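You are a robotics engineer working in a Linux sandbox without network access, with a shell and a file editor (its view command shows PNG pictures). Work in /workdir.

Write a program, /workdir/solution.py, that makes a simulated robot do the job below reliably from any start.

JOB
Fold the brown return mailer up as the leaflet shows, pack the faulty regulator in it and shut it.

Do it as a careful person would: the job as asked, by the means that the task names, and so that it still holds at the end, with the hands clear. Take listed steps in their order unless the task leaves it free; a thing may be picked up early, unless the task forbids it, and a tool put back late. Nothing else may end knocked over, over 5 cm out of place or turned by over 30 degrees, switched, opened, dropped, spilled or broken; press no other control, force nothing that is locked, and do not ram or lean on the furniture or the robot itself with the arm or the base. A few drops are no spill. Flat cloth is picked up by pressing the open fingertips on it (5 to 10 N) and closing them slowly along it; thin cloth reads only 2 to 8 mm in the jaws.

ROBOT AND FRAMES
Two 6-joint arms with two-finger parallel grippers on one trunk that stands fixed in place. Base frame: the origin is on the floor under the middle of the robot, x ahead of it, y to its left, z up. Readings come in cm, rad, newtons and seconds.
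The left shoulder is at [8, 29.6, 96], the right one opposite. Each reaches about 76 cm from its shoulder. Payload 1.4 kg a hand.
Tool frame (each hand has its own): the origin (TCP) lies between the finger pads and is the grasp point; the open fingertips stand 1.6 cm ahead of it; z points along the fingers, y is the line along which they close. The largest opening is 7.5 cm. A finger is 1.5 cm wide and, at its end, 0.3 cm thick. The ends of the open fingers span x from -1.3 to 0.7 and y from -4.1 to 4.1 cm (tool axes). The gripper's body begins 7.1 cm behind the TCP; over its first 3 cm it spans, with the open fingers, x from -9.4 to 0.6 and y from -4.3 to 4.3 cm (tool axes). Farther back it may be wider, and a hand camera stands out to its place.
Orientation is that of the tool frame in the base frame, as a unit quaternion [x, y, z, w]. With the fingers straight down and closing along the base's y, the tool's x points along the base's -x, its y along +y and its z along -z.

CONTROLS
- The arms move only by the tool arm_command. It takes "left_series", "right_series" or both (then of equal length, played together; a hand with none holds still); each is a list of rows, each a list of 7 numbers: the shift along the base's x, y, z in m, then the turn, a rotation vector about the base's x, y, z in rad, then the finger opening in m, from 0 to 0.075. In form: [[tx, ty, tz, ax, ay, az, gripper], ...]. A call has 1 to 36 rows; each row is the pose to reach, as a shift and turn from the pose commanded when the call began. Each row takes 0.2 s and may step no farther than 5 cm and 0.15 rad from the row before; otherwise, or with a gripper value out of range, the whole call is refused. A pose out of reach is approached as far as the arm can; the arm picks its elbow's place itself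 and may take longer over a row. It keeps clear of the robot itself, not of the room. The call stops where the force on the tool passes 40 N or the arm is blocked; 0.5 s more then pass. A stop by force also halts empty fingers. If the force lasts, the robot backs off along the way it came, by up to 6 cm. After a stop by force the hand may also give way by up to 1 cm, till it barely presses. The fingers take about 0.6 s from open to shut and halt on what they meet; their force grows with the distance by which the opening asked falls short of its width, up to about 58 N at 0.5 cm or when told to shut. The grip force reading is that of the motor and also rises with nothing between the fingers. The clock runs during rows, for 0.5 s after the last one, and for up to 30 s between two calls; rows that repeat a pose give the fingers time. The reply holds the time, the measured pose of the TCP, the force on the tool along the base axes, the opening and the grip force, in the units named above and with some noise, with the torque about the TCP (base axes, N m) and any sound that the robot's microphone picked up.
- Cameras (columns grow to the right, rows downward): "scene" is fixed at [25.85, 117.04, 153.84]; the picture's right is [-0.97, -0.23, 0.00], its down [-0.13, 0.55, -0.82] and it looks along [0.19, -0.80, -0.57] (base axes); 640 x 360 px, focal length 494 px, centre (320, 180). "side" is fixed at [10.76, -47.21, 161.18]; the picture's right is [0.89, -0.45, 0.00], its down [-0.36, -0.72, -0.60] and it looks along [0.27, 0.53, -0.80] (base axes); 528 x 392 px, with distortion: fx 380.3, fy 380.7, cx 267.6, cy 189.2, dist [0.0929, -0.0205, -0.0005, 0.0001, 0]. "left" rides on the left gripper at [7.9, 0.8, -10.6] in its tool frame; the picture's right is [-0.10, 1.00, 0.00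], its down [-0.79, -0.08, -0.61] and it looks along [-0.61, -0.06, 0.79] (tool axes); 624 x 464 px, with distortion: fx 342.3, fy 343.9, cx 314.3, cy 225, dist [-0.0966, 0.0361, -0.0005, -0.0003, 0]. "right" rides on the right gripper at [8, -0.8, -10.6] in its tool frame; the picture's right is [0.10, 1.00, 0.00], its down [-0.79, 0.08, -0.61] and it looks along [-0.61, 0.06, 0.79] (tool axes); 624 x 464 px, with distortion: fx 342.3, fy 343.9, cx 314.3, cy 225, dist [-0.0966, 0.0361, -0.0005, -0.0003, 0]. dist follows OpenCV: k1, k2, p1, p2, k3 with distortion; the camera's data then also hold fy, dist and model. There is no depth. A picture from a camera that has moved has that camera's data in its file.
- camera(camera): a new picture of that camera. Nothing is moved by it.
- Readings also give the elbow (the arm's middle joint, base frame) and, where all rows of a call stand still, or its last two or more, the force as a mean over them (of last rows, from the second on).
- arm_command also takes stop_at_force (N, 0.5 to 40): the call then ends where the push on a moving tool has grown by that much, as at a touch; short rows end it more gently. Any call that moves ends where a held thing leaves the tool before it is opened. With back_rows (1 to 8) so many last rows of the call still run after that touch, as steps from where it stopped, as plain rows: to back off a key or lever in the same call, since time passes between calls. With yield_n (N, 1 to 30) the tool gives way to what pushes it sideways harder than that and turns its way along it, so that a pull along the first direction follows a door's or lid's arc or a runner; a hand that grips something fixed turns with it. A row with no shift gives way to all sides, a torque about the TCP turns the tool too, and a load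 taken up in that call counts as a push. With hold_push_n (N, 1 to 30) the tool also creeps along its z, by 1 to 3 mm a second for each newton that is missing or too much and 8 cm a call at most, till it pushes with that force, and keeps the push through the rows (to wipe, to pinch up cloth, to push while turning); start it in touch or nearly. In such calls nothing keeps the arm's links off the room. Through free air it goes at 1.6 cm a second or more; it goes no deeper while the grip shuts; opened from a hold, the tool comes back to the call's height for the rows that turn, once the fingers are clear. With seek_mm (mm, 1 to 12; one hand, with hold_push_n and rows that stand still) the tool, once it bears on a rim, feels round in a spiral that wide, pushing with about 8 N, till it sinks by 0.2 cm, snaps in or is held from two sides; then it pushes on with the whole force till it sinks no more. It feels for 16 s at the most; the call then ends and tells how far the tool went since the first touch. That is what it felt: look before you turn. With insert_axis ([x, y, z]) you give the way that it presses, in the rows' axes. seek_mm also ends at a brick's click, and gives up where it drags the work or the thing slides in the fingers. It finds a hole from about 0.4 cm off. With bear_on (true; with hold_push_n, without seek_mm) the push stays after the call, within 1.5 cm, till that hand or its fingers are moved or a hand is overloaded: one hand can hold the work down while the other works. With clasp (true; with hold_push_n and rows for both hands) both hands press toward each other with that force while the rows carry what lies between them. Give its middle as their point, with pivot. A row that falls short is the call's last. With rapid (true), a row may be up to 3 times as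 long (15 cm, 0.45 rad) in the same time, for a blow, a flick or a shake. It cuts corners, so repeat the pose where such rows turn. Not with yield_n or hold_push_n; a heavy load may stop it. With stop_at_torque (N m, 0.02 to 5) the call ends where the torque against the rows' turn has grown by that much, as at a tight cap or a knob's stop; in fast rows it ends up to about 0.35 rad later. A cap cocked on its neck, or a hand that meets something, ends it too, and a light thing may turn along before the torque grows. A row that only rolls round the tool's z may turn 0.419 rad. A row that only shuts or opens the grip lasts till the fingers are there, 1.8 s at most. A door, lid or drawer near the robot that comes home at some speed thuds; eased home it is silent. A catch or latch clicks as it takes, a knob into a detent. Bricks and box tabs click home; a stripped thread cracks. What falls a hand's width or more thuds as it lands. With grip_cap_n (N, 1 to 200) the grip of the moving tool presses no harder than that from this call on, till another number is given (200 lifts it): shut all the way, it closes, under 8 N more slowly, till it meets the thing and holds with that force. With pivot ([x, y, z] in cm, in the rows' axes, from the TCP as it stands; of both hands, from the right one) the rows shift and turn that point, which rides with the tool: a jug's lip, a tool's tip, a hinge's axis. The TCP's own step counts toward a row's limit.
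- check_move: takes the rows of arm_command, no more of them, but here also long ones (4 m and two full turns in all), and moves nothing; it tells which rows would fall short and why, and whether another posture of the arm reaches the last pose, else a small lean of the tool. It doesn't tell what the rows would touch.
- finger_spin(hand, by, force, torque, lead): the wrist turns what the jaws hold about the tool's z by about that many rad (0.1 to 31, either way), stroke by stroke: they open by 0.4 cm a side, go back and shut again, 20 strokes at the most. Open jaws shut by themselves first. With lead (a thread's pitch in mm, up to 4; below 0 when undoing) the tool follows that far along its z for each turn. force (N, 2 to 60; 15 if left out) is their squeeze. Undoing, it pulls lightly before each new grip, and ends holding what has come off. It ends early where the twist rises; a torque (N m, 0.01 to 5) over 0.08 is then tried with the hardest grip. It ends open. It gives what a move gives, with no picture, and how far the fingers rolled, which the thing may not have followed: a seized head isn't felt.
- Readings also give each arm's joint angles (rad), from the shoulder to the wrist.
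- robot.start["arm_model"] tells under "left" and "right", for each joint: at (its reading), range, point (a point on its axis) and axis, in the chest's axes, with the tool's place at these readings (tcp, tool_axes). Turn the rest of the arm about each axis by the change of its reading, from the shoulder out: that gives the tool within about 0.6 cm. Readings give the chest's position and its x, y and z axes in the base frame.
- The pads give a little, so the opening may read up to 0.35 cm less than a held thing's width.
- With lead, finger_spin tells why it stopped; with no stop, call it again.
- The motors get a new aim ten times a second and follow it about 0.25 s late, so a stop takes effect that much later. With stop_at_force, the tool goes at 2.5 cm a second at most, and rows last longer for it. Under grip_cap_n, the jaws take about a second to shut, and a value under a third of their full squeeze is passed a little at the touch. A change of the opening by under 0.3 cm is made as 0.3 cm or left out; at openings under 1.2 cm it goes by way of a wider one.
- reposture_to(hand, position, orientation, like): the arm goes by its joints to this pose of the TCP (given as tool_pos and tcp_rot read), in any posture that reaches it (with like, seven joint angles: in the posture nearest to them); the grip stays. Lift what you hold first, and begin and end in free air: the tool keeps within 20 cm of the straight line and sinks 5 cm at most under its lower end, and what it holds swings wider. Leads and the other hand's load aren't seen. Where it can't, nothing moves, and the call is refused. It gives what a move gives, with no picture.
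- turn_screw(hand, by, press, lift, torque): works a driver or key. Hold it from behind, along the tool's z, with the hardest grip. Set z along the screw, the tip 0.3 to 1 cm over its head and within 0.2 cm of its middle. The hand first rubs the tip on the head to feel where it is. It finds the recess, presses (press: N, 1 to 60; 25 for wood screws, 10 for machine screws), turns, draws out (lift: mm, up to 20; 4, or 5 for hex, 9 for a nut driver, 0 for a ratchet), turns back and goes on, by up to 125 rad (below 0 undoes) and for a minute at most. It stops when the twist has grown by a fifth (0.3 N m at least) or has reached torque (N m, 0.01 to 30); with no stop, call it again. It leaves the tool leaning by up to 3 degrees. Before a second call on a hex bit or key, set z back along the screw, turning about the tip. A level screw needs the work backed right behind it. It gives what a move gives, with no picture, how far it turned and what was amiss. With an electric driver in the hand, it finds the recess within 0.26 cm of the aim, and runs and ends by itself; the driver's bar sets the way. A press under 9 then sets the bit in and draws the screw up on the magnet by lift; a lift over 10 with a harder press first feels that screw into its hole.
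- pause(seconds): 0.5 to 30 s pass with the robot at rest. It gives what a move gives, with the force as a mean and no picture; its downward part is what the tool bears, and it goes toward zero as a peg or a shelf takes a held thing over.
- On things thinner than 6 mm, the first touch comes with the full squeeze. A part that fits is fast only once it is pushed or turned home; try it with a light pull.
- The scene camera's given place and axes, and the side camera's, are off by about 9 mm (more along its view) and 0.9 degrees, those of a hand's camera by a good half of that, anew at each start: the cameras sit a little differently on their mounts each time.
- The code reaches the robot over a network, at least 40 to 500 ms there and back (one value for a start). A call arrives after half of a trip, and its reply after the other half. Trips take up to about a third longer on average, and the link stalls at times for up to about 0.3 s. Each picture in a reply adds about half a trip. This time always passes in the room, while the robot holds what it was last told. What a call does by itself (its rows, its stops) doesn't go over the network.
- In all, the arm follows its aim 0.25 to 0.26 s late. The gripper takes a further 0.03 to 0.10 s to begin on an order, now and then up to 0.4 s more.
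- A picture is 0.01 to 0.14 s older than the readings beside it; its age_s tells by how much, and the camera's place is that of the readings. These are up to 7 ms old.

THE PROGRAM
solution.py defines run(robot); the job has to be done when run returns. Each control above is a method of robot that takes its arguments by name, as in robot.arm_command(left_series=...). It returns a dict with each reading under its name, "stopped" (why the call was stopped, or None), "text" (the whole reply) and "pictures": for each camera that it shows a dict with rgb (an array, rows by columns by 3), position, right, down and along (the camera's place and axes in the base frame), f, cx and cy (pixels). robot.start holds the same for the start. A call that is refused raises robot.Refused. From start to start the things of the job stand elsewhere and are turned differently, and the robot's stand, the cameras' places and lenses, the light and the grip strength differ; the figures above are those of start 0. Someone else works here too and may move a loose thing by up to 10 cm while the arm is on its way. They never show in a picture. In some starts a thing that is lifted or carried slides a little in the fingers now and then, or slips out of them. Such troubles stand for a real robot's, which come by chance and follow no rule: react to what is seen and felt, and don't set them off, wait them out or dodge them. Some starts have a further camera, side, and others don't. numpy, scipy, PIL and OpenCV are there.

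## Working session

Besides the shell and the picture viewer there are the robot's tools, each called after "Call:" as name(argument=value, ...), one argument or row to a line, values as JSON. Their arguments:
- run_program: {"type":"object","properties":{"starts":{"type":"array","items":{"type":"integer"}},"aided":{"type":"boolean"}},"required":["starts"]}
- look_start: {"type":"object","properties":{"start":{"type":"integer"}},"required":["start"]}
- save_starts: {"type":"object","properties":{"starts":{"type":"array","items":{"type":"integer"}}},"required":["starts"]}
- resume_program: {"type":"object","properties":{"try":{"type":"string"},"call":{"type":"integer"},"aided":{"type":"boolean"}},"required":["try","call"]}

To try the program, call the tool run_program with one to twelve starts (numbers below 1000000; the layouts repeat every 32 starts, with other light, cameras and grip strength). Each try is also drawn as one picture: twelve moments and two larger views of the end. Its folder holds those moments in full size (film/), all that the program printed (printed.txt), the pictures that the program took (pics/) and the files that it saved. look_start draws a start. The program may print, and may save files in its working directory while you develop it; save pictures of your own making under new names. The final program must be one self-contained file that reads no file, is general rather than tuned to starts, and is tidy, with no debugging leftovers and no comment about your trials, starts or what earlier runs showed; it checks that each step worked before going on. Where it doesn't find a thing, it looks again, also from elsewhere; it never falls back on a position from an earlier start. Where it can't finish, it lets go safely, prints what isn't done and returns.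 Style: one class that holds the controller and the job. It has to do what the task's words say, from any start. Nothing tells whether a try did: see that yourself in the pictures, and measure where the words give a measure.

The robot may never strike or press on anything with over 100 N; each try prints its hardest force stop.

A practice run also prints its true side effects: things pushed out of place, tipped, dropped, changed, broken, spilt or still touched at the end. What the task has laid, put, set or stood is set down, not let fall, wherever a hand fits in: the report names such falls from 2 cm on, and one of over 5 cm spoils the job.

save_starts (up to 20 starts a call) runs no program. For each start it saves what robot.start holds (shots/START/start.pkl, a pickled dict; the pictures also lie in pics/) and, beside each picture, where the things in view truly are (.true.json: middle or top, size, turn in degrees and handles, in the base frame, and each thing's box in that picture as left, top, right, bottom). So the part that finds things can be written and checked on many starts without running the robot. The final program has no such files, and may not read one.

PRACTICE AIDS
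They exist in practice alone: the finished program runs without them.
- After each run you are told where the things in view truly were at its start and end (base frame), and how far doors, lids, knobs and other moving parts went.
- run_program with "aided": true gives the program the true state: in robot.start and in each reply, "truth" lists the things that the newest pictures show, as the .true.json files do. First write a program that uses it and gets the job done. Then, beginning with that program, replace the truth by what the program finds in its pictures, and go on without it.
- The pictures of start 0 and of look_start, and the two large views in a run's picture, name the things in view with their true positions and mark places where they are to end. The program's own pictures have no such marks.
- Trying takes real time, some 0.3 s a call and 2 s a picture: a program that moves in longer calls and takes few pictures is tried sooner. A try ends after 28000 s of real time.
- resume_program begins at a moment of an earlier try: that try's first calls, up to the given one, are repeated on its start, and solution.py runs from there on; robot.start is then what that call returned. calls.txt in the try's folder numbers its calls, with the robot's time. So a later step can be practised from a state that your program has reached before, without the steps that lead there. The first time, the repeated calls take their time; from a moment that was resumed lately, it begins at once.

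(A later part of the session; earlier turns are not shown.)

View /workdir/dev/m.png

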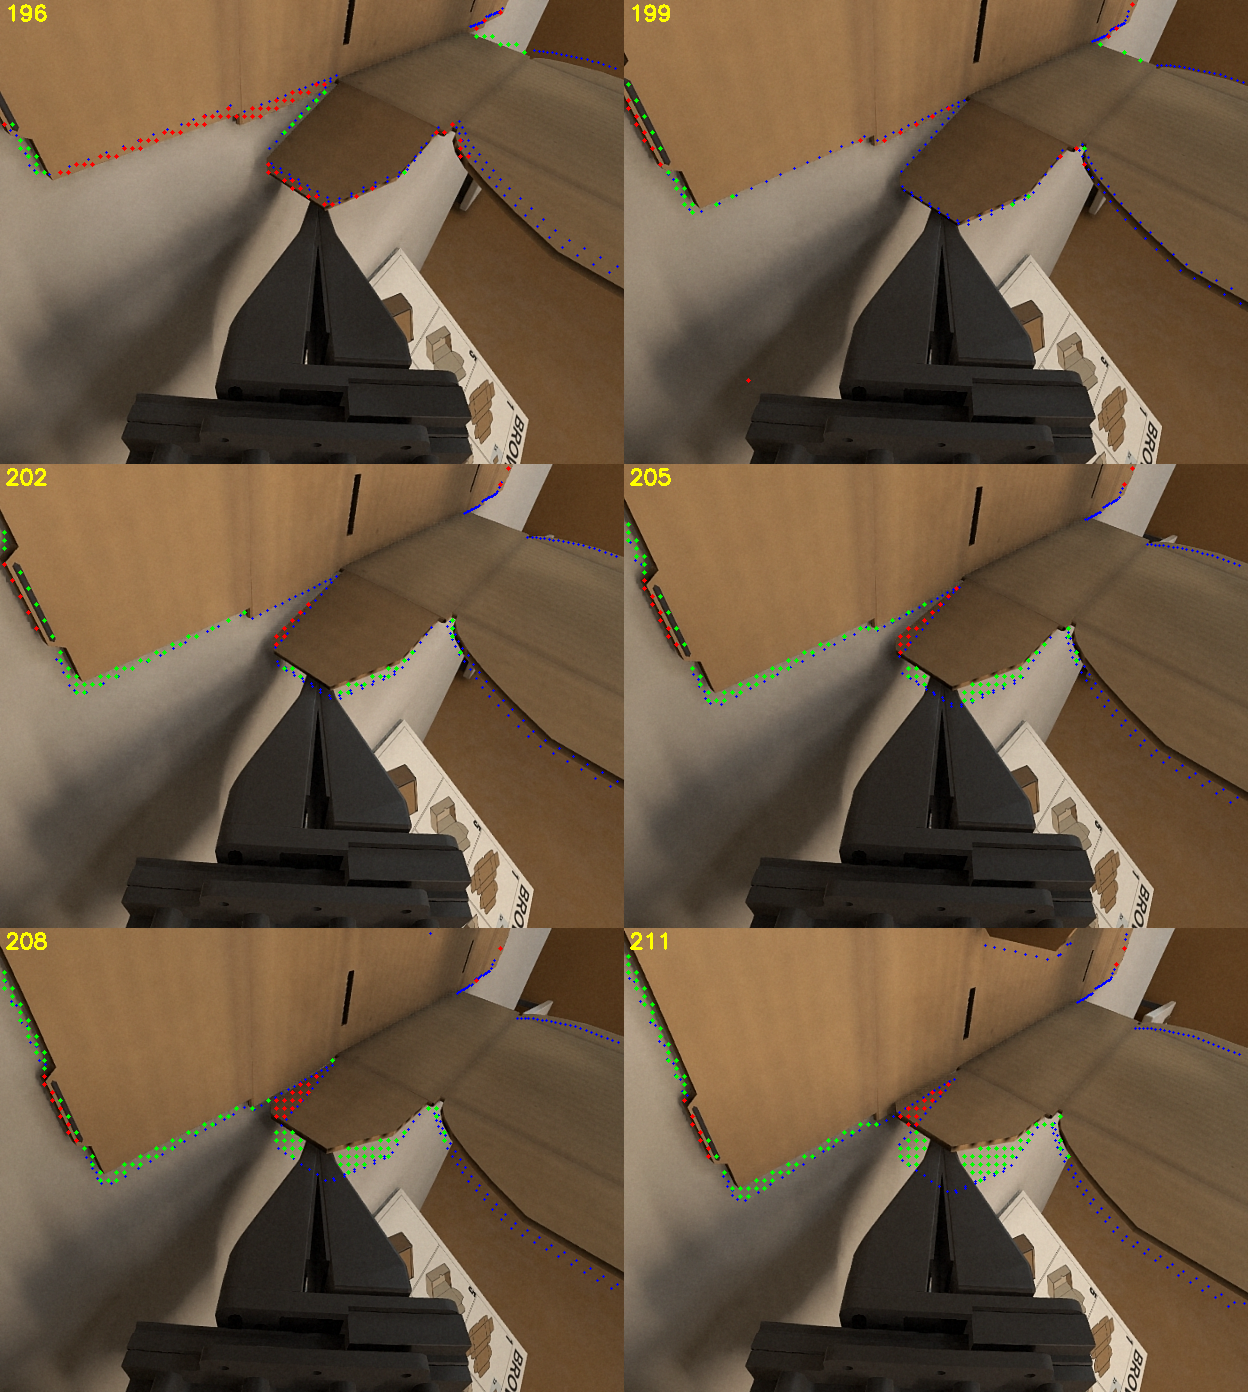

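```bash
cd /workdir && cp -r src dev/src_c12 && wc -l src/*.py && cat src/arm.py
```

```text
  264 src/arm.py
   72 src/dev.py
  222 src/geo.py
  856 src/job.py
  362 src/see.py
 1776 total
STIFFNESS = np.array([250, 350, 250, 20, 22, 18.])
JOINTS = [0, 1, 3, 4, 5, 6]
ELBOW_STRAIGHT, SHOULDER_AHEAD, WRIST_LINK = 0.24, 2.0, 7.39
KNUCKLE = np.array([-4.4, 0, -16.64])
TIP = np.array([0.3, 0, 1.6])
MOUNTING_PLATE = np.array([[-12, -46, 77], [17, 46, 87]])
TILTS = np.array([(0, 0, 0)] + [rotz(way) @ (rad(tilt), 0, 0) for tilt in (4, 8, 12, 17, 22, 28) for way in range(0, 360, 30)])
PITCHES = np.outer(rad(np.arange(-28, 29, 4)), (0, 1, 0))
Pose = namedtuple('Pose', 'place turn opening point push', defaults=(0.0, TIP, np.zeros(3)))
# Balls that cover a finger (at no opening) and the rest of the hand: x, y, z in the tool frame and radius.
FINGER_BALLS = np.array([(-0.3, 0.15, 0.9, 0.7), (-0.8, 0.3, -0.7, 1.1), (-0.5, 0.6, -2.6, 1.2), (-2.9, 0.6, -2.6, 1.2),
                         (-0.7, 0.9, -5, 1.5), (-3.1, 0.9, -5, 1.5), (-5.5, 0.9, -5.2, 1.5), (-7.6, 0.9, -6, 1.2)])
HAND_BALLS = np.array([(x, y, -9, 2.3) for x in (-7.4, -4.4, -1.4) for y in (-2.3, 2.3)]
                      + [(x, y, -7.9, 1) for x in (-8.6, -5.8, -3, -0.2) for y in (-3.7, 3.7)]
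                      + [(-4.4, 0, -13, 3.3), (-4.4, 0, -17, 3.6), (1.5, 0, -12.5, 1), (4.5, 0, -12, 1), (8.3, 0, -11.3, 2.1)])
FINGER_ENDS, WHOLE_HAND = 8, 2 * len(FINGER_BALLS) + len(HAND_BALLS)


class Hitch(Exception):
    """A step did not go as planned."""


class Unfinished(Exception):
    """A step failed at every attempt."""


class Arm:
    def start_arms(self, robot):
        self.robot, self.reply = robot, robot.start
        chest = np.array(self.reply['chest position'])
        self.arm = {}
        self.reply['arm_model'] = self.reply.get('arm_model') or MODEL  # DEV
        for hand, model in self.reply['arm_model'].items():
            self.arm[hand] = dict(at=np.array(model['at'])[JOINTS], range=np.array(model['range'])[JOINTS],
                                  point=np.array(model['point'])[JOINTS] + chest, axis=unit(np.array(model['axis'])[JOINTS]),
                                  tcp=np.array(model['tcp']) + chest,
                                  turn=Rotation.from_matrix(np.array(model['tool_axes']).T).as_matrix())
        self.aim = {hand: self.read(hand) for hand in HANDS}
        self.opening = {hand: self.reply[hand + '_width'] for hand in HANDS}
        self.obstacles, self.adrift, self.random = {'mounting plate': MOUNTING_PLATE}, set(HANDS), np.random.default_rng(0)
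        self.holder, self.clicks, self.attempt = None, 0, 0

    # ---- kinematics

    def read(self, hand):
        return np.array(self.reply[hand + '_tool_pos']), Rotation.from_quat(self.reply[hand + '_tcp_rot']).as_matrix()

    def joints(self, hand):
        return np.array(self.reply[hand + '_joint angles'])[JOINTS]

    def force(self, hand):
        return np.array(self.reply[hand + '_contact_force'])

    def forward(self, hand, q):
        """Place and turn of the tool, with the axis and a point of each joint."""
        arm, R, t, axes, points = self.arm[hand], np.eye(3), np.zeros(3), [], []
        for axis, point, angle in zip(arm['axis'], arm['point'], q - arm['at']):
            axes.append(R @ axis)
            points.append(R @ point + t)
            turn = rotv(axis * angle)
            t, R = t + R @ (point - turn @ point), R @ turn
        return R @ arm['tcp'] + t, R @ arm['turn'], np.array(axes), np.array(points)

    def inverse(self, hand, p, R):
        """Joint readings for true poses, and how far they stay from their ends (negative: out of reach)."""
        arm = self.arm[hand]
        base, shoulder, elbow, wrist, knuckle, _ = arm['point']
        upper, fore = np.linalg.norm(elbow - shoulder), np.linalg.norm(wrist - elbow)
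        out = p + R @ KNUCKLE - (*base[:2], shoulder[2])
        ahead, mirror = unit(out * (1, 1, 0)), np.sign(arm['axis'][0, 2])
        pitch = np.arctan2((R[..., 2] * ahead).sum(-1), R[..., 2, 2]) % (2 * np.pi)
        sway = np.arccos(np.clip(mirror * (R[..., 2] * np.cross(UP, ahead)).sum(-1), -1, 1))
        across = np.cos(pitch)[..., None] * ahead - np.sin(pitch)[..., None] * UP
        r = (out * ahead).sum(-1) - SHOULDER_AHEAD - WRIST_LINK * np.sin(pitch)
        h = out[..., 2] - WRIST_LINK * np.cos(pitch)
        bend = (r * r + h * h - upper ** 2 - fore ** 2) / (2 * upper * fore)
        crook = np.arccos(np.clip(bend, -1, 1))
        lift = np.arctan2(r, h) - np.arctan2(fore * np.sin(crook), upper + fore * np.cos(crook))
        q = np.stack([mirror * np.arctan2(ahead[..., 1], ahead[..., 0]), lift, crook + ELBOW_STRAIGHT, pitch - lift - crook - ELBOW_STRAIGHT,
                      sway, -mirror * np.arctan2((R[..., 1] * across).sum(-1), (R[..., 0] * across).sum(-1))], -1) - self.x[OFFSET[hand]]
        low, high = arm['range'].T
        return q, np.minimum(np.minimum(q - low, high - q).min(-1), 2 * (0.99 - bend))

    def misreading(self, hand, x):
        return x[OFFSET[hand]] + x[PLAY[hand]]

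    def tool(self, hand, x=None):
        """Where the tool truly is, by the estimate."""
        q, (p, R) = self.joints(hand), self.read(hand)
        before, after = self.forward(hand, q), self.forward(hand, q + self.misreading(hand, self.x if x is None else x))
        return p + after[0] - before[0], after[1] @ before[1].T @ R

    def aim_for(self, hand, p, R, point, push):
        """The pose to command so that this point of the tool is truly at p and pushes with that force."""
        q = self.inverse(hand, p - R @ point, R)[0]
        at, turn, axes, points = self.forward(hand, q + self.x[OFFSET[hand]])
        after = self.forward(hand, q - 0.7 * self.x[PLAY[hand]] + np.cross(axes, p - points) @ push / 100 / STIFFNESS)
        return p - R @ point + after[0] - at, after[1] @ turn.T @ R

    def plan(self, hand, poses, moving=None, pinch=False):
        """Commands for poses in the base frame, each tilted as little as keeps the arm within reach and clear.

        The crease named as moving, and all that it carries, is meant to be touched.
        A pinch keeps one tilt throughout, and that in the plane of the pads.
        """
        place, turn, opening, point, push = (np.array(column) for column in zip(*poses))
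        tilts = PITCHES if pinch else TILTS
        R = Rotation.from_rotvec(tilts).as_matrix()
        R = turn[:, None] @ R if pinch else R @ turn[:, None]
        q, margin = self.inverse(hand, place[:, None] - (R @ point[:, None, :, None])[..., 0], R)
        gap = self.clearance(hand, q.reshape(-1, 6), opening.max(), FINGER_ENDS, moving).reshape(margin.shape)
        cost = deg(np.linalg.norm(tilts, axis=1)) ** 2 / 30 + 400 * np.maximum(0.12 - margin, 0) + 8 * np.maximum(1 - gap, 0) ** 2
        change = deg(np.linalg.norm(tilts[:, None] - tilts, axis=-1)) ** 2 * (1000 if pinch else 0.25)
        for i in range(len(poses) - 1, 0, -1):
            cost[i - 1] += (cost[i] + change).min(1)
        chosen = [cost[0].argmin()]
        for row in cost[1:]:
            chosen.append((row + change[chosen[-1]]).argmin())
        picked = np.arange(len(poses)), chosen
        self.planned = deg(np.linalg.norm(tilts[chosen], axis=1)).max(), margin[picked].min(), gap[picked].min()  # DEV
        if self.planned[0] > 13 or self.planned[2] < 0: print('   plan', hand, moving, 'tilt %.0f margin %.2f gap %.1f' % self.planned, gap[picked].argmin(), len(poses))  # DEV
        if margin[picked].min() < 0.02:
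            raise Hitch('out of reach')
        return [(*self.aim_for(hand, place[i], R[i, k], point[i], push[i]), opening[i]) for i, k in enumerate(chosen)]

    # ---- free paths

    def balls(self, hand, postures, opening):
        """Centres (for each posture) and radii of the balls that cover an arm; the fingers come first."""
        arm, R, t, links = self.arm[hand], np.eye(3)[None], np.zeros((1, 3)), []
        for axis, point, angles in zip(arm['axis'], arm['point'], (postures - arm['at']).T):
            turn = Rotation.from_rotvec(np.outer(angles, axis)).as_matrix()
            t, R = t + (R @ (point - turn @ point)[..., None])[..., 0], R @ turn
            links.append((R, t))
        finger = FINGER_BALLS + (0, opening / 2, 0, 0)
        tool = np.vstack([np.stack([finger, finger * (1, -1, 1, 1)], 1).reshape(-1, 4), HAND_BALLS])
        _, _, elbow, wrist, knuckle, _ = arm['point']
        crook = 6 * unit(np.cross(wrist - elbow, arm['axis'][2]))
        parts = ((5, arm['tcp'] + tool[:, :3] @ arm['turn'].T, tool[:, 3]),
                 (3, np.array([knuckle + 2.5 * arm['axis'][4], (knuckle + wrist) / 2]), [4.4, 4]),
                 (2, np.linspace(wrist, elbow + crook, 6), np.linspace(4.3, 6, 6)))
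        centres = [points @ links[link][0].transpose(0, 2, 1) + links[link][1][:, None] for link, points, _ in parts]
        return np.concatenate(centres, 1), np.concatenate([radii for _, _, radii in parts])

    def clearance(self, hand, postures, opening, skip=0, moving=None):
        """For each posture, the arm's distance from the mailer, the furniture and the other arm."""
        centres, radii = self.balls(hand, postures + self.x[OFFSET[hand]], opening)
        centres, radii, other = centres[:, skip:], radii[skip:], other_hand(hand)
        others, other_radii = self.balls(other, self.joints(other)[None] + self.x[OFFSET[other]], self.opening[other])
        gaps = [centres[..., 2] - TABLE, distance_to_panels(panel_frames(self.x), centres, moving),
                (np.linalg.norm(centres[:, :, None] - others, axis=-1) - other_radii).min(-1) - 1.8]
        for low, high in self.obstacles.values():
            gaps.append(np.linalg.norm(centres - np.clip(centres, low, high), axis=-1))
        return (np.min(gaps, 0) - radii).min(1)

    def route(self, hand, goal, opening, margin=3.0):
        """Postures that lead to the goal through free air: the shortest way over random stations."""
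        start, (low, high) = self.joints(hand), self.arm[hand]['range'].T
        random, scale = self.random, np.array([45, 45, 30, 15, 15, 8.])
        stations = start + random.uniform(-0.1, 1.1, (160, 1)).clip(0, 1) * (goal - start)
        stations += random.uniform(0.15, 1, (160, 1)) * random.normal((0, -0.4, 0.1, -0.2, 0, 0), (.3, .3, .3, .35, .3, .2), (160, 6))
        stations = np.clip(stations, low + (0.1, 0.1, 0.5, 0.1, 0.1, 0.1), high - 0.1)
        stations = np.vstack([start, goal, stations[self.clearance(hand, stations, opening) > margin][:60]])
        length = np.linalg.norm((stations[:, None] - stations) * scale, axis=-1) + 3
        tight, cost, checked = self.clearance(hand, stations[:2], opening), length.copy(), set()
        while True:
            came_from = dijkstra(cost, indices=1, return_predecessors=True)[1]
            path = [0]
            while path[-1] != 1:
                path.append(came_from[path[-1]])
            fresh = {(min(a, b), max(a, b)) for a, b in zip(path, path[1:])} - checked
            if not fresh or len(checked) > 400:
                return stations[path]
            for a, b in fresh:
                postures = np.linspace(stations[a], stations[b], int(length[a, b] / 1.5) + 2)
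                from_ends = np.linalg.norm((postures[:, None] - stations[:2]) * scale, axis=-1)
                wanted = np.minimum(margin, (tight - 0.3 + 0.15 * from_ends).min(1))
                cost[a, b] = cost[b, a] = length[a, b] + 30 * np.maximum(wanted - self.clearance(hand, postures, opening), 0).sum()
            checked |= fresh

    # ---- motion

    def call(self, control, **arguments):
        self.reply = {**self.reply, **getattr(self.robot, control)(**arguments)}
        self.clicks += sum(line.count('click') for line in self.reply['text'].splitlines() if line.startswith('heard'))
        self.note(control, arguments)  # DEV

    def wait(self, seconds):
        self.call('pause', seconds=seconds)

    def rows(self, hand, way, step, turn):
        """The way in short steps, resting at its corners, which the trailing arm would cut."""
        (p0, R0), g0, rows, pace = self.aim[hand], self.opening[hand], [], np.zeros(3)
        for p1, R1, g1 in way:
            p1, R1, g1 = p0 if p1 is None else p1, R0 if R1 is None else R1, g0 if g1 is None else g1
            swing = logr(R1 @ R0.T)
            count = int(max(1, np.ceil(np.linalg.norm(p1 - p0) / step), np.ceil(np.linalg.norm(swing) / turn)))
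            before, pace = pace, (p1 - p0) / count
            speeds = np.linalg.norm([before, pace], axis=1)
            if speeds.min() > 0.5 and before @ pace < 0.75 * speeds.prod():
                rows += [(p0, R0, g0)] * 2
            rows += [(p0 + (p1 - p0) * s, rotv(swing * s) @ R0, g0 + (g1 - g0) * s) for s in np.arange(1, count + 1) / count]
            p0, R0, g0 = p1, R1, g1
        return rows

    def go(self, ways, step=3.0, turn=0.13, carrying=False, **options):
        """Lead each hand through its list of (place, turn, opening); card that slips off a finger is no reason to stop."""
        series = {hand: self.rows(hand, way, step, turn) for hand, way in ways.items()}
        count = max(map(len, series.values()))
        series = {hand: [rows[int(np.ceil((i + 1) * len(rows) / count)) - 1] for i in range(count)] for hand, rows in series.items()}
        for first in range(0, count, 36):
            call = {}
            for hand, rows in series.items():
                p0, R0 = self.aim[hand]
                call[hand + '_series'] = [[*((p - p0) / 100).tolist(), *logr(R @ R0.T).tolist(), float(np.clip(g, 0, 7.5)) / 100]
                                          for p, R, g in rows[first:first + 36]]
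            self.call('arm_command', **call, **options)
            stopped = self.reply['stopped'] or ''
            short = stopped or 'out of reach' in self.reply['text']
            wanted = {hand: series[hand][first:] if hand in series else [(*self.aim[hand], self.opening[hand])] for hand in HANDS}
            for hand in HANDS:
                if hand in series and not short:
                    p, R, self.opening[hand] = wanted[hand][:36][-1]
                    self.aim[hand] = p, R
                elif hand in series or stopped:
                    self.aim[hand], self.opening[hand] = self.read(hand), self.reply[hand + '_width']
                    self.adrift.add(hand)
            self.restate()  # DEV
            if 'left the tool' in stopped and not carrying:
                row = int(re.search(r'row (\d+)', stopped)[1])
                return self.go({hand: way[row:] or way[-1:] for hand, way in wanted.items()}, step + 0.1, turn + 0.005, **options)
            if short:
                raise Hitch(stopped or 'a hand fell short of its aim')

    def move(self, hand, *way, **options):
        self.go({hand: way}, **options)

    def insist(self, hand, pose, most=1.5):
        """Make up for what the soft joints give under load, by no more than so far."""
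        begin = self.aim[hand][0]
        for _ in range(3):
            p, R = self.tool(hand)
            miss = pose.place - p - R @ pose.point
            if np.linalg.norm(miss) < 0.15:
                return
            shift = self.aim[hand][0] + miss - begin
            self.move(hand, (begin + shift * min(1, most / np.linalg.norm(shift)), None, None))

    def travel(self, hand, target, **options):
        """Go to the target round whatever is in the way. After a stop, the commanded pose is named anew there."""
        p, R, opening = target
        opening = self.opening[hand] if opening is None else opening
        stations, way = self.route(hand, self.inverse(hand, p, R)[0] + self.x[OFFSET[hand]], max(opening, self.opening[hand])), []
        for a, b in zip(stations, stations[1:]):
            fine = [self.forward(hand, q)[:2] for q in np.linspace(a, b, 12)]
            need = max(max(np.linalg.norm(u[0] - v[0]) / 4, np.linalg.norm(logr(u[1] @ v[1].T)) / 0.125) for u, v in zip(fine, fine[1:]))
            way += [(*self.forward(hand, q)[:2], None) for q in np.linspace(a, b, int(11 * need) + 2)[1:]]
        way = [(p1, R1, None if i < 2 else opening) for i, (p1, R1, _) in enumerate(way[:-1])] + [(p, R, opening)]
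        self.move(hand, *way, step=4.5, turn=0.14, **options)
        if hand in self.adrift:
            self.call('reposture_to', hand=hand, position=p.tolist(), orientation=Rotation.from_matrix(R).as_quat().tolist(),
                      like=self.reply[hand + '_joint angles'])
            self.adrift.remove(hand)
            self.restate()  # DEV
```

```bash
cd /workdir && grep -n "def " src/job.py && sed -n '/def fold_ear/,/def lock_side/p' src/job.py | head -150
```

```text
14:def finger(side, opening):
19:def backed_off(pose, by):
23:def shifted(pose, *by):
27:def change_of(begin, end):
35:    def do_job(self):
62:    def achieve(self, task, work, done=None, **creases):
86:    def fold(self, name, wanted, least, work, *arguments):
91:    def withdraw(self):
102:    def angle(self, name):
105:    def locked(self, side):
108:    def panel(self, name, **angles):
117:    def on_panel(self, name, point, **angles):
121:    def placed(self, poses, stand=None):
128:    def at(self, *point):
131:    def off(self, stand):
136:    def survey(self):
153:    def find_mailer(self, **creases):
169:    def calibrate(self, views):
182:    def find_regulator(self):
201:    def overview(self, hand, target=(0, 2, 5), **guesses):
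207:    def take_stock(self, *names):
220:    def approach(self, hand, make, moving=None, pinch=False, **options):
231:    def park(self, hand):
236:    def lift_off(self, hand, by=7):
241:    def release(self, hand):
253:    def room(self, stands, points):
260:    def first_stand(self):
266:    def second_stand(self):
277:    def lay_out(self, within=2.2):
286:    def next_stroke(self, goal):
302:    def pressing_pose(self, hand, place, height=0.0, force=0.0):
309:    def finger_paths(self, change):
331:    def drag(self, change, force=7):
354:    def peel_tuck(self, hand='left', upto=48):
358:        def pose(roll, opening, height=0.0, push=0 * UP, span=5.7):
372:    def pin_floor(self, hand, place, turn, force=18):
378:    def behind_back_wall(self, a, radius=4.45, lean=55, force=0.0):
383:    def push_back_wall(self, poses, pinned, ending, seconds, **guesses):
401:    def raise_back_wall(self):
403:        def poses():
414:    def fold_back_wall(self):
416:        def poses():
424:    def front_grip(self, hand, a, pitch, reach=2.0, opening=0.0, press=0.0):
431:    def check_pinch(self, hand):
436:    def carried(self, pose, goal):
443:    def hold_tuck(self, hand):
447:        def poses():
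458:    def tipped(self, holder, pivot, axis, angle, lift=0.3):
463:    def raise_front_wall(self):
467:        def pose(a, reach=2.3, opening=0.0, press=0.0):
470:        def poses():
494:    def hold_front(self, hand, pitch=25):
502:        def poses():
522:    def fold_ear(self, wall, side):
525:        def pose(a, behind=0.0):
534:        def poses():
550:    def square_back_wall(self, side):
554:        def pose(a, behind=0.0):
558:        def poses():
567:    def lock_side(self, side):
576:    def roll_in(self, side):
581:        def pose(a, bend, opening=0.0, force=3.0, behind=0.0, reach=3.0):
587:        def behind_outer(a, behind=0.0):
591:        def astride(opening, height, force=0.0):
594:        def poses():
636:    def press_ridge(self, side):
647:    def regulator_in_mailer(self):
651:    def packed(self):
654:    def regulator_grips(self, hand):
656:        def grips(turned, skew, twist, pitch):
660:        def rating(choice):
669:    def pack(self, hand='right'):
708:    def flap_grip(self, side, name, point, pitch, a, out=0.0, opening=0.0):
714:    def fold_tuck(self, side='R', turned=84):
718:        def grip(*where):
721:        def press(a, opening=3.2, force=0.0):
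725:        def poses():
743:    def start_wing(self, side, peak=72):
746:        def grip(*where):
749:        def poses():
763:    def fold_wing(self, side):
768:        def pose(a, behind=0.0, slack=0.0, force=0.0):
775:        def poses():
790:    def back_stop(self, side):
798:    def reopen_lid(self, side):
802:        def pose(lid, tuck, ahead=0.0):
806:        def poses():
818:    def shut_lid(self, side='L', x=4.5):
822:        def pose(lid, tuck, slack=0.0, force=0.0):
829:        def on_lid(a, lean, force):
832:        def poses():
    def fold_ear(self, wall, side):
        hand, s, name = WORKER[side], SIDE[side], wall + 'ear' + side

        def pose(a, behind=0.0):
            R, t = self.panel(name, **{name: a})
            if wall == 'front':
                turn = down(90, 20, s * np.interp(a, [30, 120], [40, 30]))
            else:
                turn = down(90 - s * np.interp(a, [0, 90], [0, 25]), np.interp(a, [-30, 20, 110, 145], [5, 5, 3, 15]), s * 54)
            offset = ((BLADE - TIP) @ turn.T @ R[:, 2]).max() + CARD / 2 + behind
            return Pose(R @ (s * 12.7, -7.7 if wall == 'front' else 7.7, -offset) + t, turn, push=2 * R[:, 2])

        def poses():
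            rest = self.angle(name)
            begin, end = pose(rest, 1.5), pose(70)
            if wall == 'back' and rest < 20:
                begin = pose(rest)._replace(place=self.on_panel(name, (s * 14.1, 7.7, 0)) + (-1.5 * s, 2, 0))
                rest = max(rest, 0)
            way = map(pose, np.linspace(rest, 152 + 3 * self.attempt, 14))
            return [backed_off(begin, 4), begin, *way, pose(115), pose(90), end, backed_off(end, 6)]
        self.hold_front(other_hand(hand))
        way = self.approach(hand, poses, name)
        self.move(hand, *way[:-4], step=1.5)
        self.wait(8)
        self.peek(hand)  # DEV
        self.move(hand, *way[-4:])
        self.look(hand, **{name: 90}, **({'back': self.angle('back')} if wall == 'back' else {}))

    def square_back_wall(self, side):
        """Nudge the back wall upright, with one finger behind the lid's wing; any farther, and the side wall would catch on that."""
        hand, s = WORKER[side], SIDE[side]

        def pose(a, behind=0.0):
            place = self.on_panel('wing' + side, (s * 8.8, 16, -CARD / 2 - behind), back=a)
            return Pose(place, down(90 + s * 90, 60), 6.0, finger(-s, 6.0))

        def poses():
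            begin, end = pose(self.angle('back'), 2), pose(88, 2)
            return [backed_off(begin, 8), begin, pose(self.angle('back')), pose(91.5), end, backed_off(end, 8)]
        way = self.approach(hand, poses, 'back')
        self.move(hand, *way[:-2], step=1.5)
        self.wait(5)
        self.move(hand, *way[-2:], step=2)
        self.expect(crease('back'), rad(90), rad(2))

    def lock_side(self, side):
```

```bash
cd /workdir && sed -n '1,135p;200,252p' src/job.py && cat src/dev.py dev/split.py dev/b.py; ls; ls dev
```

```text
SIDE = {'L': -1, 'R': 1}
WORKER = {'L': 'left', 'R': 'right'}
ATTEMPTS = 4
# Corners of the two shut fingertips.
BLADE = np.array([(-1.5, -0.45, 0.3), (-1.5, 0.45, 0.3), (0.6, -0.45, 0.3), (0.6, 0.45, 0.3), (0.6, 0, 1.6), (-0.8, 0, 1.6)])
OUTLINE = RIM_POINT[~RIM_FOLD][::3, :2]
STAND_SCALE = np.array([1, 1, 15.])
TRAY_HALF, CLEAR_DEPTH = np.array([8, 6.5]), 41
# Swing, pitch, roll and distance of the views that tell how an arm misreads itself.
CALIBRATION_VIEWS = ((0, 10, 0, 36), (35, 15, 15, 26), (-35, 20, -20, 24), (0, 35, 0, 24))
SEARCH_PLACES = ((48, -20), (48, 0), (48, 24), (56, -34), (38, -34), (48, 42), (60, 10))


def finger(side, opening):
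    """The end of the pad on this side of the tool."""
    return TIP + (0, side * opening / 2, 0)


def backed_off(pose, by):
    return pose._replace(place=pose.place - by * pose.turn[:, 2], push=np.zeros(3))


def shifted(pose, *by):
    return pose._replace(place=pose.place + by)


def change_of(begin, end):
    """From one stand (x, y, turn) to another, turning the shorter way."""
    return np.r_[end[:2] - begin[:2], rad(wrap(deg(end[2] - begin[2])))]


class Job:
    # ---- the job

    def do_job(self):
        try:
            self.achieve('finding the blank and the regulator', self.survey)
            self.achieve('laying the blank out', self.lay_out)
            self.achieve('measuring the arms against the blank', lambda: self.calibrate(CALIBRATION_VIEWS))
            self.fold('tuck', 11, 9, self.peel_tuck)
            self.fold('back', 35, 28, self.raise_back_wall)
            self.fold('back', 80, 70, self.fold_back_wall)
            self.fold('front', 48, 42, self.raise_front_wall)
            for side in 'RL':
                for wall in ('front', 'back'):
                    self.fold(wall + 'ear' + side, 80, 65, self.fold_ear, wall, side)
            for side in 'RL':
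                self.clicks = 0
                self.achieve('rolling in a side wall', lambda: self.lock_side(side), lambda: self.locked(side),
                             **{'outer' + side: 50, 'top' + side: 50, 'inner' + side: 50})
            self.achieve('packing the regulator', self.pack, self.packed)
            self.fold('tuck', 58, 50, self.fold_tuck)
            for side in 'RL':
                self.fold('wing' + side, 25, 20, self.start_wing, side)
                self.fold('wing' + side, 83, 78, self.fold_wing, side)
            self.achieve('shutting the lid', self.shut_lid, lambda: self.angle('lid') > 84, lid=55, tuck=60)
            print('The regulator is packed and the mailer is shut.')
        except Unfinished as task:
            print(f'Not done: {task}, and all that comes after it.')
        self.withdraw()

    def achieve(self, task, work, done=None, **creases):
        """Work until it is done; after a hitch, get clear and look anew at the mailer and at the creases, which may be left so."""
        upset = False
        print('==', self.stage, task, self.n)  # DEV
        for self.attempt in range(ATTEMPTS):
            try:
                if upset:
                    self.withdraw()
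                    self.find_mailer(**creases)
                    if creases:
                        self.take_stock(*creases)
                    upset = False
                self.before = self.x.copy()
                if not (done and done()):
                    work()
                if not done or done():
                    return
                print('   not yet', task, [round(self.angle(name)) for name in creases])  # DEV
            except (Hitch, self.robot.Refused) as hitch:
                print(f'Trouble while {task}: {hitch}')
                self.trouble()  # DEV
                upset = True
        raise Unfinished(task)

    def fold(self, name, wanted, least, work, *arguments):
        """Work a crease until it rests at the wanted angle; with each attempt a smaller one will do."""
        self.achieve(f'folding the crease "{name}"', lambda: work(*arguments),
                     lambda: self.angle(name) >= np.interp(self.attempt, [0, ATTEMPTS - 1], [wanted, least]), **{name: wanted})

    def withdraw(self):
        """Let go of everything and park both hands."""
        for hand in sorted(HANDS, key=lambda hand: hand == self.holder):
            for step in (self.release, self.park):
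                try:
                    step(hand)
                except (Hitch, self.robot.Refused) as hitch:
                    print(f'Trouble while withdrawing the {hand} hand: {hitch}')

    # ---- the mailer's frame: x along the floor, y toward the lid, z up from the table

    def angle(self, name):
        return deg(self.x[crease(name)])

    def locked(self, side):
        return 'outer' + side in self.fixed

    def panel(self, name, **angles):
        """Turn and shift from the flat blank to a panel in the mailer's frame, if these creases stood so."""
        x = self.x.copy()
        x[POSE] = 0, 0, CARD / 2, 0, 0, 0
        for panel, angle in angles.items():
            x[crease(panel)] = rad(angle)
        R, t = panel_frames(x)
        return R[PANEL[name]], t[PANEL[name]]

    def on_panel(self, name, point, **angles):
        R, t = self.panel(name, **angles)
        return R @ point + t

    def placed(self, poses, stand=None):
        """Poses from the mailer's frame into the base frame."""
        x, y, yaw = self.x[STAND] if stand is None else stand
        frame = rotv(yaw * UP)
        return [pose._replace(place=vec(x, y, TABLE) + frame @ pose.place, turn=frame @ pose.turn, push=frame @ pose.push)
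                for pose in poses]

    def at(self, *point):
        return vec(*self.x[:2], TABLE) + rotv(self.x[5] * UP) @ point

    def off(self, stand):
        return np.linalg.norm(change_of(self.x[STAND], stand) * STAND_SCALE)

    # ---- finding things


    def overview(self, hand, target=(0, 2, 5), **guesses):
        found = self.update(self.look_from_afar(hand, self.at(*target), 32), guesses, 6, 16)
        self.compare(hand, guesses)  # DEV
        if not found:
            raise Hitch('the mailer is not as expected')

    def take_stock(self, *names):
        """Find how these creases stand, whatever has become of them."""
        hand, middle = WORKER.get(names[0][-1], 'left'), CORNERS[PANEL[names[0]]].mean(0) * (1, 1, 0)
        pic = self.look_from_afar(hand, self.at(*self.on_panel(names[0], middle)), 32)
        self.update(pic, {}, 6, 16)
        guesses = self.likeliest(pic, names)
        found = self.update(pic, guesses, 6, 16)
        self.compare(hand, guesses)  # DEV
        if not found:
            raise Hitch('the mailer is not as expected')

    # ---- common moves

    def approach(self, hand, make, moving=None, pinch=False, **options):
        """Go to the first of the poses and look, again if the mailer has moved; give the commands for the rest."""
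        for _ in range(3):
            stand = self.x[STAND]
            self.travel(hand, self.plan(hand, self.placed(make()), moving, pinch)[0], **options)
            self.look(hand)
            if self.off(stand) < 1.5:
                return self.plan(hand, self.placed(make()), moving, pinch)[1:]
            self.loosen(STAND, vec(1.5, 1.5, rad(4)))
        raise Hitch('the mailer keeps moving')

    def park(self, hand):
        place, heading = (vec(30, 48, 96), 30) if hand == 'left' else (vec(30, -42, 97), -15)
        if np.linalg.norm(self.read(hand)[0] - place) > 4:
            self.travel(hand, (place, down(heading, 15), None))

    def lift_off(self, hand, by=7):
        """Take a pressing hand off the card, opening it so that nothing clings to the fingertips."""
        (p, R), opening = self.read(hand), max(self.opening[hand], 2)
        self.move(hand, (p + 0.3 * UP, R, None), *[(p + 1.6 * UP, R, opening)] * 3, (p + 1.6 * UP - by * R[:, 2], R, opening), step=1.5)

    def release(self, hand):
        """Open the fingers a little and draw them back, if they are at the work."""
        (p, R), width = self.read(hand), self.reply[hand + '_width']
        if self.clearance(hand, self.joints(hand)[None], width)[0] < 2:
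            opening = min(max(width + 1.5, 3.2), 7.5)
            self.move(hand, (p, R, None), *[(p, R, opening)] * 3, (p - 8 * R[:, 2], R, opening), step=2, grip_cap_n=200)
        if hand == self.holder:
            self.holder = None
            self.look(hand, front=90 if any(map(self.locked, SIDE)) else 62)

    # ---- where the work is done

import pickle,builtins
LOG=[]
def print(*a):
    LOG.append(' '.join(map(str,a)))
    if __name__=='__main__' and 'Fake' in globals(): builtins.print(*a)
np.set_printoptions(precision=2, suppress=True, linewidth=170)
TRUE={'front wall':'front','back wall':'back','lid':'lid','tuck flap':'tuck'}
for _w,_s in (('left','L'),('right','R')):
    TRUE.update({_w+' outer wall':'outer'+_s,_w+' wall top':'top'+_s,_w+' inner wall':'inner'+_s,_w+' lid wing':'wing'+_s,_w+' front ear':'frontear'+_s,_w+' back ear':'backear'+_s})
def true_state(truth):
    ang={TRUE[t['name'][20:]]:t['now'] for t in truth or [] if 'now' in t and t['name'][20:] in TRUE}
    m=[t for t in truth or [] if t['name']=='brown return mailer']; pose=None
    if m:
        pose=np.r_[m[0]['centre'],m[0]['yaw'],m[0]['tilt']]
        if m[0]['tilt']==0:
            ys=[]
            for t in truth:
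                k=TRUE.get(t['name'][20:])
                if k in('outerL','outerR','front','back') or (k in('topL','topR','innerL','innerR','lid','tuck')):
                    a=AXIS[PANEL[k]]; ys.append(wrap(deg(np.arctan2(t['axis'][1],t['axis'][0])-np.arctan2(a[1],a[0]))-pose[3]))
            if ys: pose[3]+=np.clip(np.median(ys),-.5,.5)
    return pose,ang
class Dev:
    n=0; stage=0; last={}; truth=None; seen=(0,0,0,0); found=None; surprise=0; PEEK=True
    def start_dev(self):
        self.log=[]
        if 'RESUME' in globals():
            self.__dict__.update(pickle.loads(RESUME)); self.stage_count=0; self.truth=[]; self.stage=globals().get('STAGE',self.stage)
    def state(self): return pickle.dumps({k:v for k,v in self.__dict__.items() if k not in('log','robot','reply','arm','truth')})
    def note(self,control,args):
        self.n+=1; r=self.reply; kw={}
        if control=='camera':
            self.truth=r.get('truth'); kw=dict(cam=args['camera'],tag='',pic=r['pictures'][args['camera']],truth=self.truth)
        else:
            extra=[l for l in r['text'].split('\n') if not l.startswith(('left_','right_','clock','chest')) and 'joints allow' not in l and 'stops so far' not in l]
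            if extra: print('  #%d'%self.n,[l[:110] for l in extra])
        import sys; f=sys._getframe(); st=[]
        while f: st.append(f.f_code.co_name); f=f.f_back
        self.log.append(dict(kind='pic' if kw else 'move',n=self.n,state=self.state(),stack=st[2:8],r={k:v for k,v in r.items() if k not in('pictures','arm_model')},**kw))
    def restate(self):
        if self.log: self.log[-1]['state']=self.state()
    def save(self):
        pickle.dump(self.log,open('log.pkl','wb')); open('log.txt','w').write('\n'.join(LOG)+'\n'); builtins.print(self.stage,self.n,LOG[-1][:150])
    def changes(self,ang):
        ch={k:ang[k] for k in PANEL if k in ang and abs(ang[k]-self.last.get(k,0))>2.5}; self.last=dict(self.last,**ch)
        return ' '.join('%s %.0f'%kv for kv in ch.items())
    def peek(self,cam):
        if not self.PEEK or self.truth is None: return
        self.call('camera',camera=cam); pose,ang=true_state(self.truth); self.log[-1]['tag']='peek'
        print('#%d peek'%self.n,cam[0],'' if pose is None or not pose[4] else 'tilt %d'%pose[4],self.changes(ang),'F',rotv([0,0,-self.x[5]])@self.force(cam),'w',self.reply[cam+'_width']); self.restate()
    def trouble(self):
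        import traceback,sys
        print('   at #%d'%self.n,'>'.join(f.name for f in traceback.extract_tb(sys.exc_info()[2])[1:]))
    def compare(self,cam,guesses):
        pose,ang=true_state(self.truth); s=''
        if pose is not None:
            s='err(%.1f %.1f %.1f)%s '%(self.x[0]-pose[0],self.x[1]-pose[1],wrap(deg(self.x[5])-pose[3]),' t%d'%pose[4] if pose[4] else '')
        s+=self.changes(ang)+' | '+' '.join('%s%s=%.0f'%(k,'' if abs(self.angle(k)-ang.get(k,self.angle(k)))<6 else '!(%.0f)'%ang[k],self.angle(k)) for k in list(PANEL)[1:] if k in guesses or abs(self.angle(k)-ang.get(k,self.angle(k)))>6)
        print('#%d'%self.n,cam[0],'(%.1f %.1f %.0f)'%(*self.x[:2],deg(self.x[5])),s,'%d/%d %d%%%d s%.0f'%(*(self.seen+(0,0))[:4],self.surprise),'' if self.found is None else 'f%.2f'%self.found[1]); self.found=None; self.restate()
    def compare_regulator(self):
        t=[t for t in self.truth or [] if 'faulty' in t['name'] and 'centre' in t]
        print('#%d reg'%self.n,self.regulator*(1,1,57.3),np.array(self.label),t and (t[0]['centre'],t[0]['yaw'],t[0]['tilt'])); self.restate()
    def inB(self,p): return rotv([0,0,-self.x[5]])@(p-np.r_[self.x[:2],TABLE])
    def achieve(self,task,work,done=None,**creases):
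        self.stage_count=getattr(self,'stage_count',0)+1
        if self.stage_count<self.stage: return
        if self.stage_count>globals().get('LAST',99): raise SystemExit
        self.stage=self.stage_count
        Job.achieve(self,task,work,done,**creases)
class X(Dev,Job,Arm,See):
    def __init__(self,robot):
        self.start_arms(robot); self.start_estimate(); self.start_dev()
def run(robot):
    c=X(robot); move=c.move
    def split(hand,*way,**o):
        import sys
        if len(way)<8 or sys._getframe(2).f_code.co_name not in WHERE: return move(hand,*way,**o)
        for i in range(0,len(way),EVERY):
            move(hand,*way[i:i+EVERY],**o)
            c.call('camera',camera=CAM or hand); pose,ang=true_state(c.truth); p,R=c.tool(hand)
            print('#%d'%c.n,i,' '.join('%s %.0f'%(k,ang[k]) for k in NAMES if k in ang),'tilt',None if pose is None else pose[4],'tip',c.inB(p+R@TIP).round(1),'F',(rotv([0,0,-c.x[5]])@c.force(hand)).round(0),c.reply[hand+'_width'])
    X.move=lambda s,*a,**o: split(*a,**o)
    try: c.do_job()
    except SystemExit: pass
    finally: c.save()
"""b.py exp.py [RUN CALL]: build solution.py from src + experiment, optionally with the state of an earlier try"""
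import sys,pickle,glob
d=pickle.load(open('/workdir/shots/0/start.pkl','rb'))
src='MODEL=%r\n'%d['arm_model']
if len(sys.argv)>2:
    r=sorted(glob.glob('/workdir/runs/%s*'%sys.argv[2]))[-1]
    e=[e for e in pickle.load(open(r+'/log.pkl','rb')) if e['n']==int(sys.argv[3])][0]
    src+='RESUME=%r\n'%e['state']; print(r,e['kind'],e['r']['clock'])
if len(sys.argv)>4: src+='STAGE=%s\n'%sys.argv[4]
if len(sys.argv)>5: src+='LAST=%s\n'%sys.argv[5]
src+=''.join(open('/workdir/src/'+f).read()+'\n' for f in ['geo.py','arm.py','see.py','job.py','dev.py'])+open('/workdir/dev/'+sys.argv[1]).read()
compile(src,'s','exec'); open('/workdir/solution.py','w').write(src)
dev
pics
runs
shots
solution.py
src
start0
b.py
balls.py
base.py
build.py
camfit.py
d1.txt
d2.txt
dry0.txt
dry1.txt
dry10.txt
dry11.txt
dry12.txt
dry13.txt
dry14.txt
dry15.txt
dry16.txt
dry17.txt
dry18.txt
dry19.txt
dry2.txt
dry20.txt
dry21.txt
dry22.txt
dry23.txt
dry24.txt
dry25.txt
dry26.txt
dry27.txt
dry28.txt
dry29.txt
dry3.txt
dry30.txt
dry31.txt
dry4.txt
dry5.txt
dry6.txt
dry7.txt
dry8.txt
dry9.txt
dryall.py
e.py
e1.py
e2.py
e3.py
e4.py
ear.py
ed.py
f1.py
f10.py
f2.py
f3.py
f4.py
f5.py
f6.py
f7.py
f8.py
f9.py
flatfit.py
full.py
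g1.py
g2.py
g3.py
g4.py
g5.py
g6.py
gaps.py
geom_truth.py
h1.py
h2.py
h3.py
i1.py
i2.py
i3.py
i4.py
i5.py
j1.py
k1.py
kinfit.py
l.sh
lay.pkl
lay2.py
layout.py
leaf.png
lib.py
m.png
m1.png
mont.py
off.py
one.py
ov.py
ov_scene0.png
ov_scene1.png
overview.py
pg.py
pk.py
plate.py
prim.py
q.py
q2.py
q3.py
reach.py
reach2.py
rect.py
replay.py
rl.py
s.py
split.py
src_c10
src_c11
src_c12
src_c3
src_c6
src_c7
src_c8a
src_c9a
src_c9b
st.py
st2.py
st3.py
stands.py
stiff.py
t.py
t1.py
t2.py
t3.py
t4.py
t5.py
t6.py
tips.py
tr.py
trail.py
v0.py
x.py
```

```bash
cd /workdir && cat dev/base.py dev/q.py; ls runs | tail -12; ls runs/088*/ runs/088*/film; cat runs/088*/calls.txt | tail -12 | cut -c1-220; cat runs/088*/log.txt
```

```text
import pickle,sys,glob
_d=pickle.load(open('/workdir/shots/0/start.pkl','rb')); MODEL=_d['arm_model']
for _f in ['geo.py','arm.py','see.py','job.py','dev.py']: exec(open('/workdir/src/'+_f).read())
class Fake:
    def __init__(s,d): s.start=d
def offline(start=0): return X(Fake(pickle.load(open('/workdir/shots/%d/start.pkl'%start,'rb'))))
def load(run): return pickle.load(open(sorted(glob.glob('/workdir/runs/%s*'%run))[-1]+'/log.pkl','rb'))
exec(open('/workdir/dev/base.py').read())
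d=sorted(glob.glob('/workdir/runs/%s*'%sys.argv[1]))[-1]; h=sys.argv[2]
L=pickle.load(open(d+'/log.pkl','rb'))
for e in L:
    if e['n'] in map(int,sys.argv[3:]):
        r=e['r']; st=pickle.loads(e['state'])
        builtins.print(e['n'],e['kind'],e['stack'][:3],r['clock'],'pos',r[h+'_tool_pos'],'aim',st['aim'][h][0],'dR',deg(logr(Rotation.from_quat(r[h+'_tcp_rot']).as_matrix()@st['aim'][h][1].T)),'q',deg(r[h+'_joint angles']).round(),'F',r[h+'_contact_force'],'M',r[h+'_moment'],e['kind']=='pic' and e['pic'].get('age_s'))
084_start26
084_start7
085_start7
086_start27
086_start28
086_start29
086_start30
086_start31
086_start7
087_start31
088_start31
089_start31
runs/088_start31/:
calls.txt
film
film.png
log.pkl
log.txt
pics
printed.txt
solution.py

runs/088_start31/film:
00_473s.png
01_473s.png
02_473s.png
03_503s.png
04_503s.png
05_503s.png
06_503s.png
07_503s.png
08_503s.png
09_512s.png
10_512s.png
11_512s.png
193 478.9 s camera
194 484.6 s arm_command
195 493.4 s pause
196 493.6 s camera
197 496.4 s arm_command
198 497.8 s pause
199 498.1 s camera
200 502.8 s arm_command
201 505.6 s arm_command
202 506.9 s pause
203 507.2 s camera
204 512.0 s arm_command
== 9 folding the crease "backearR" 190
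#193 r (42.6 10.8 -83) err(-0.1 -1.2 -1.6)  |  576/26 84%165 s8 
#196 peek r  back 77 F [ 0.29 -1.75  2.7 ] w 0.0
#199 r (42.3 11.0 -82) err(-0.2 -1.4 -2.5)  | back=78 backearR=-24 1128/14 90%256 s9 
   not yet folding the crease "backearR" [-24]
Not done: folding the crease "backearR", and all that comes after it.
#203 l (43.2 11.2 -84) err(-0.5 -1.5 -1.9) front 56 | front=57 1232/54 82%178 s12 
```

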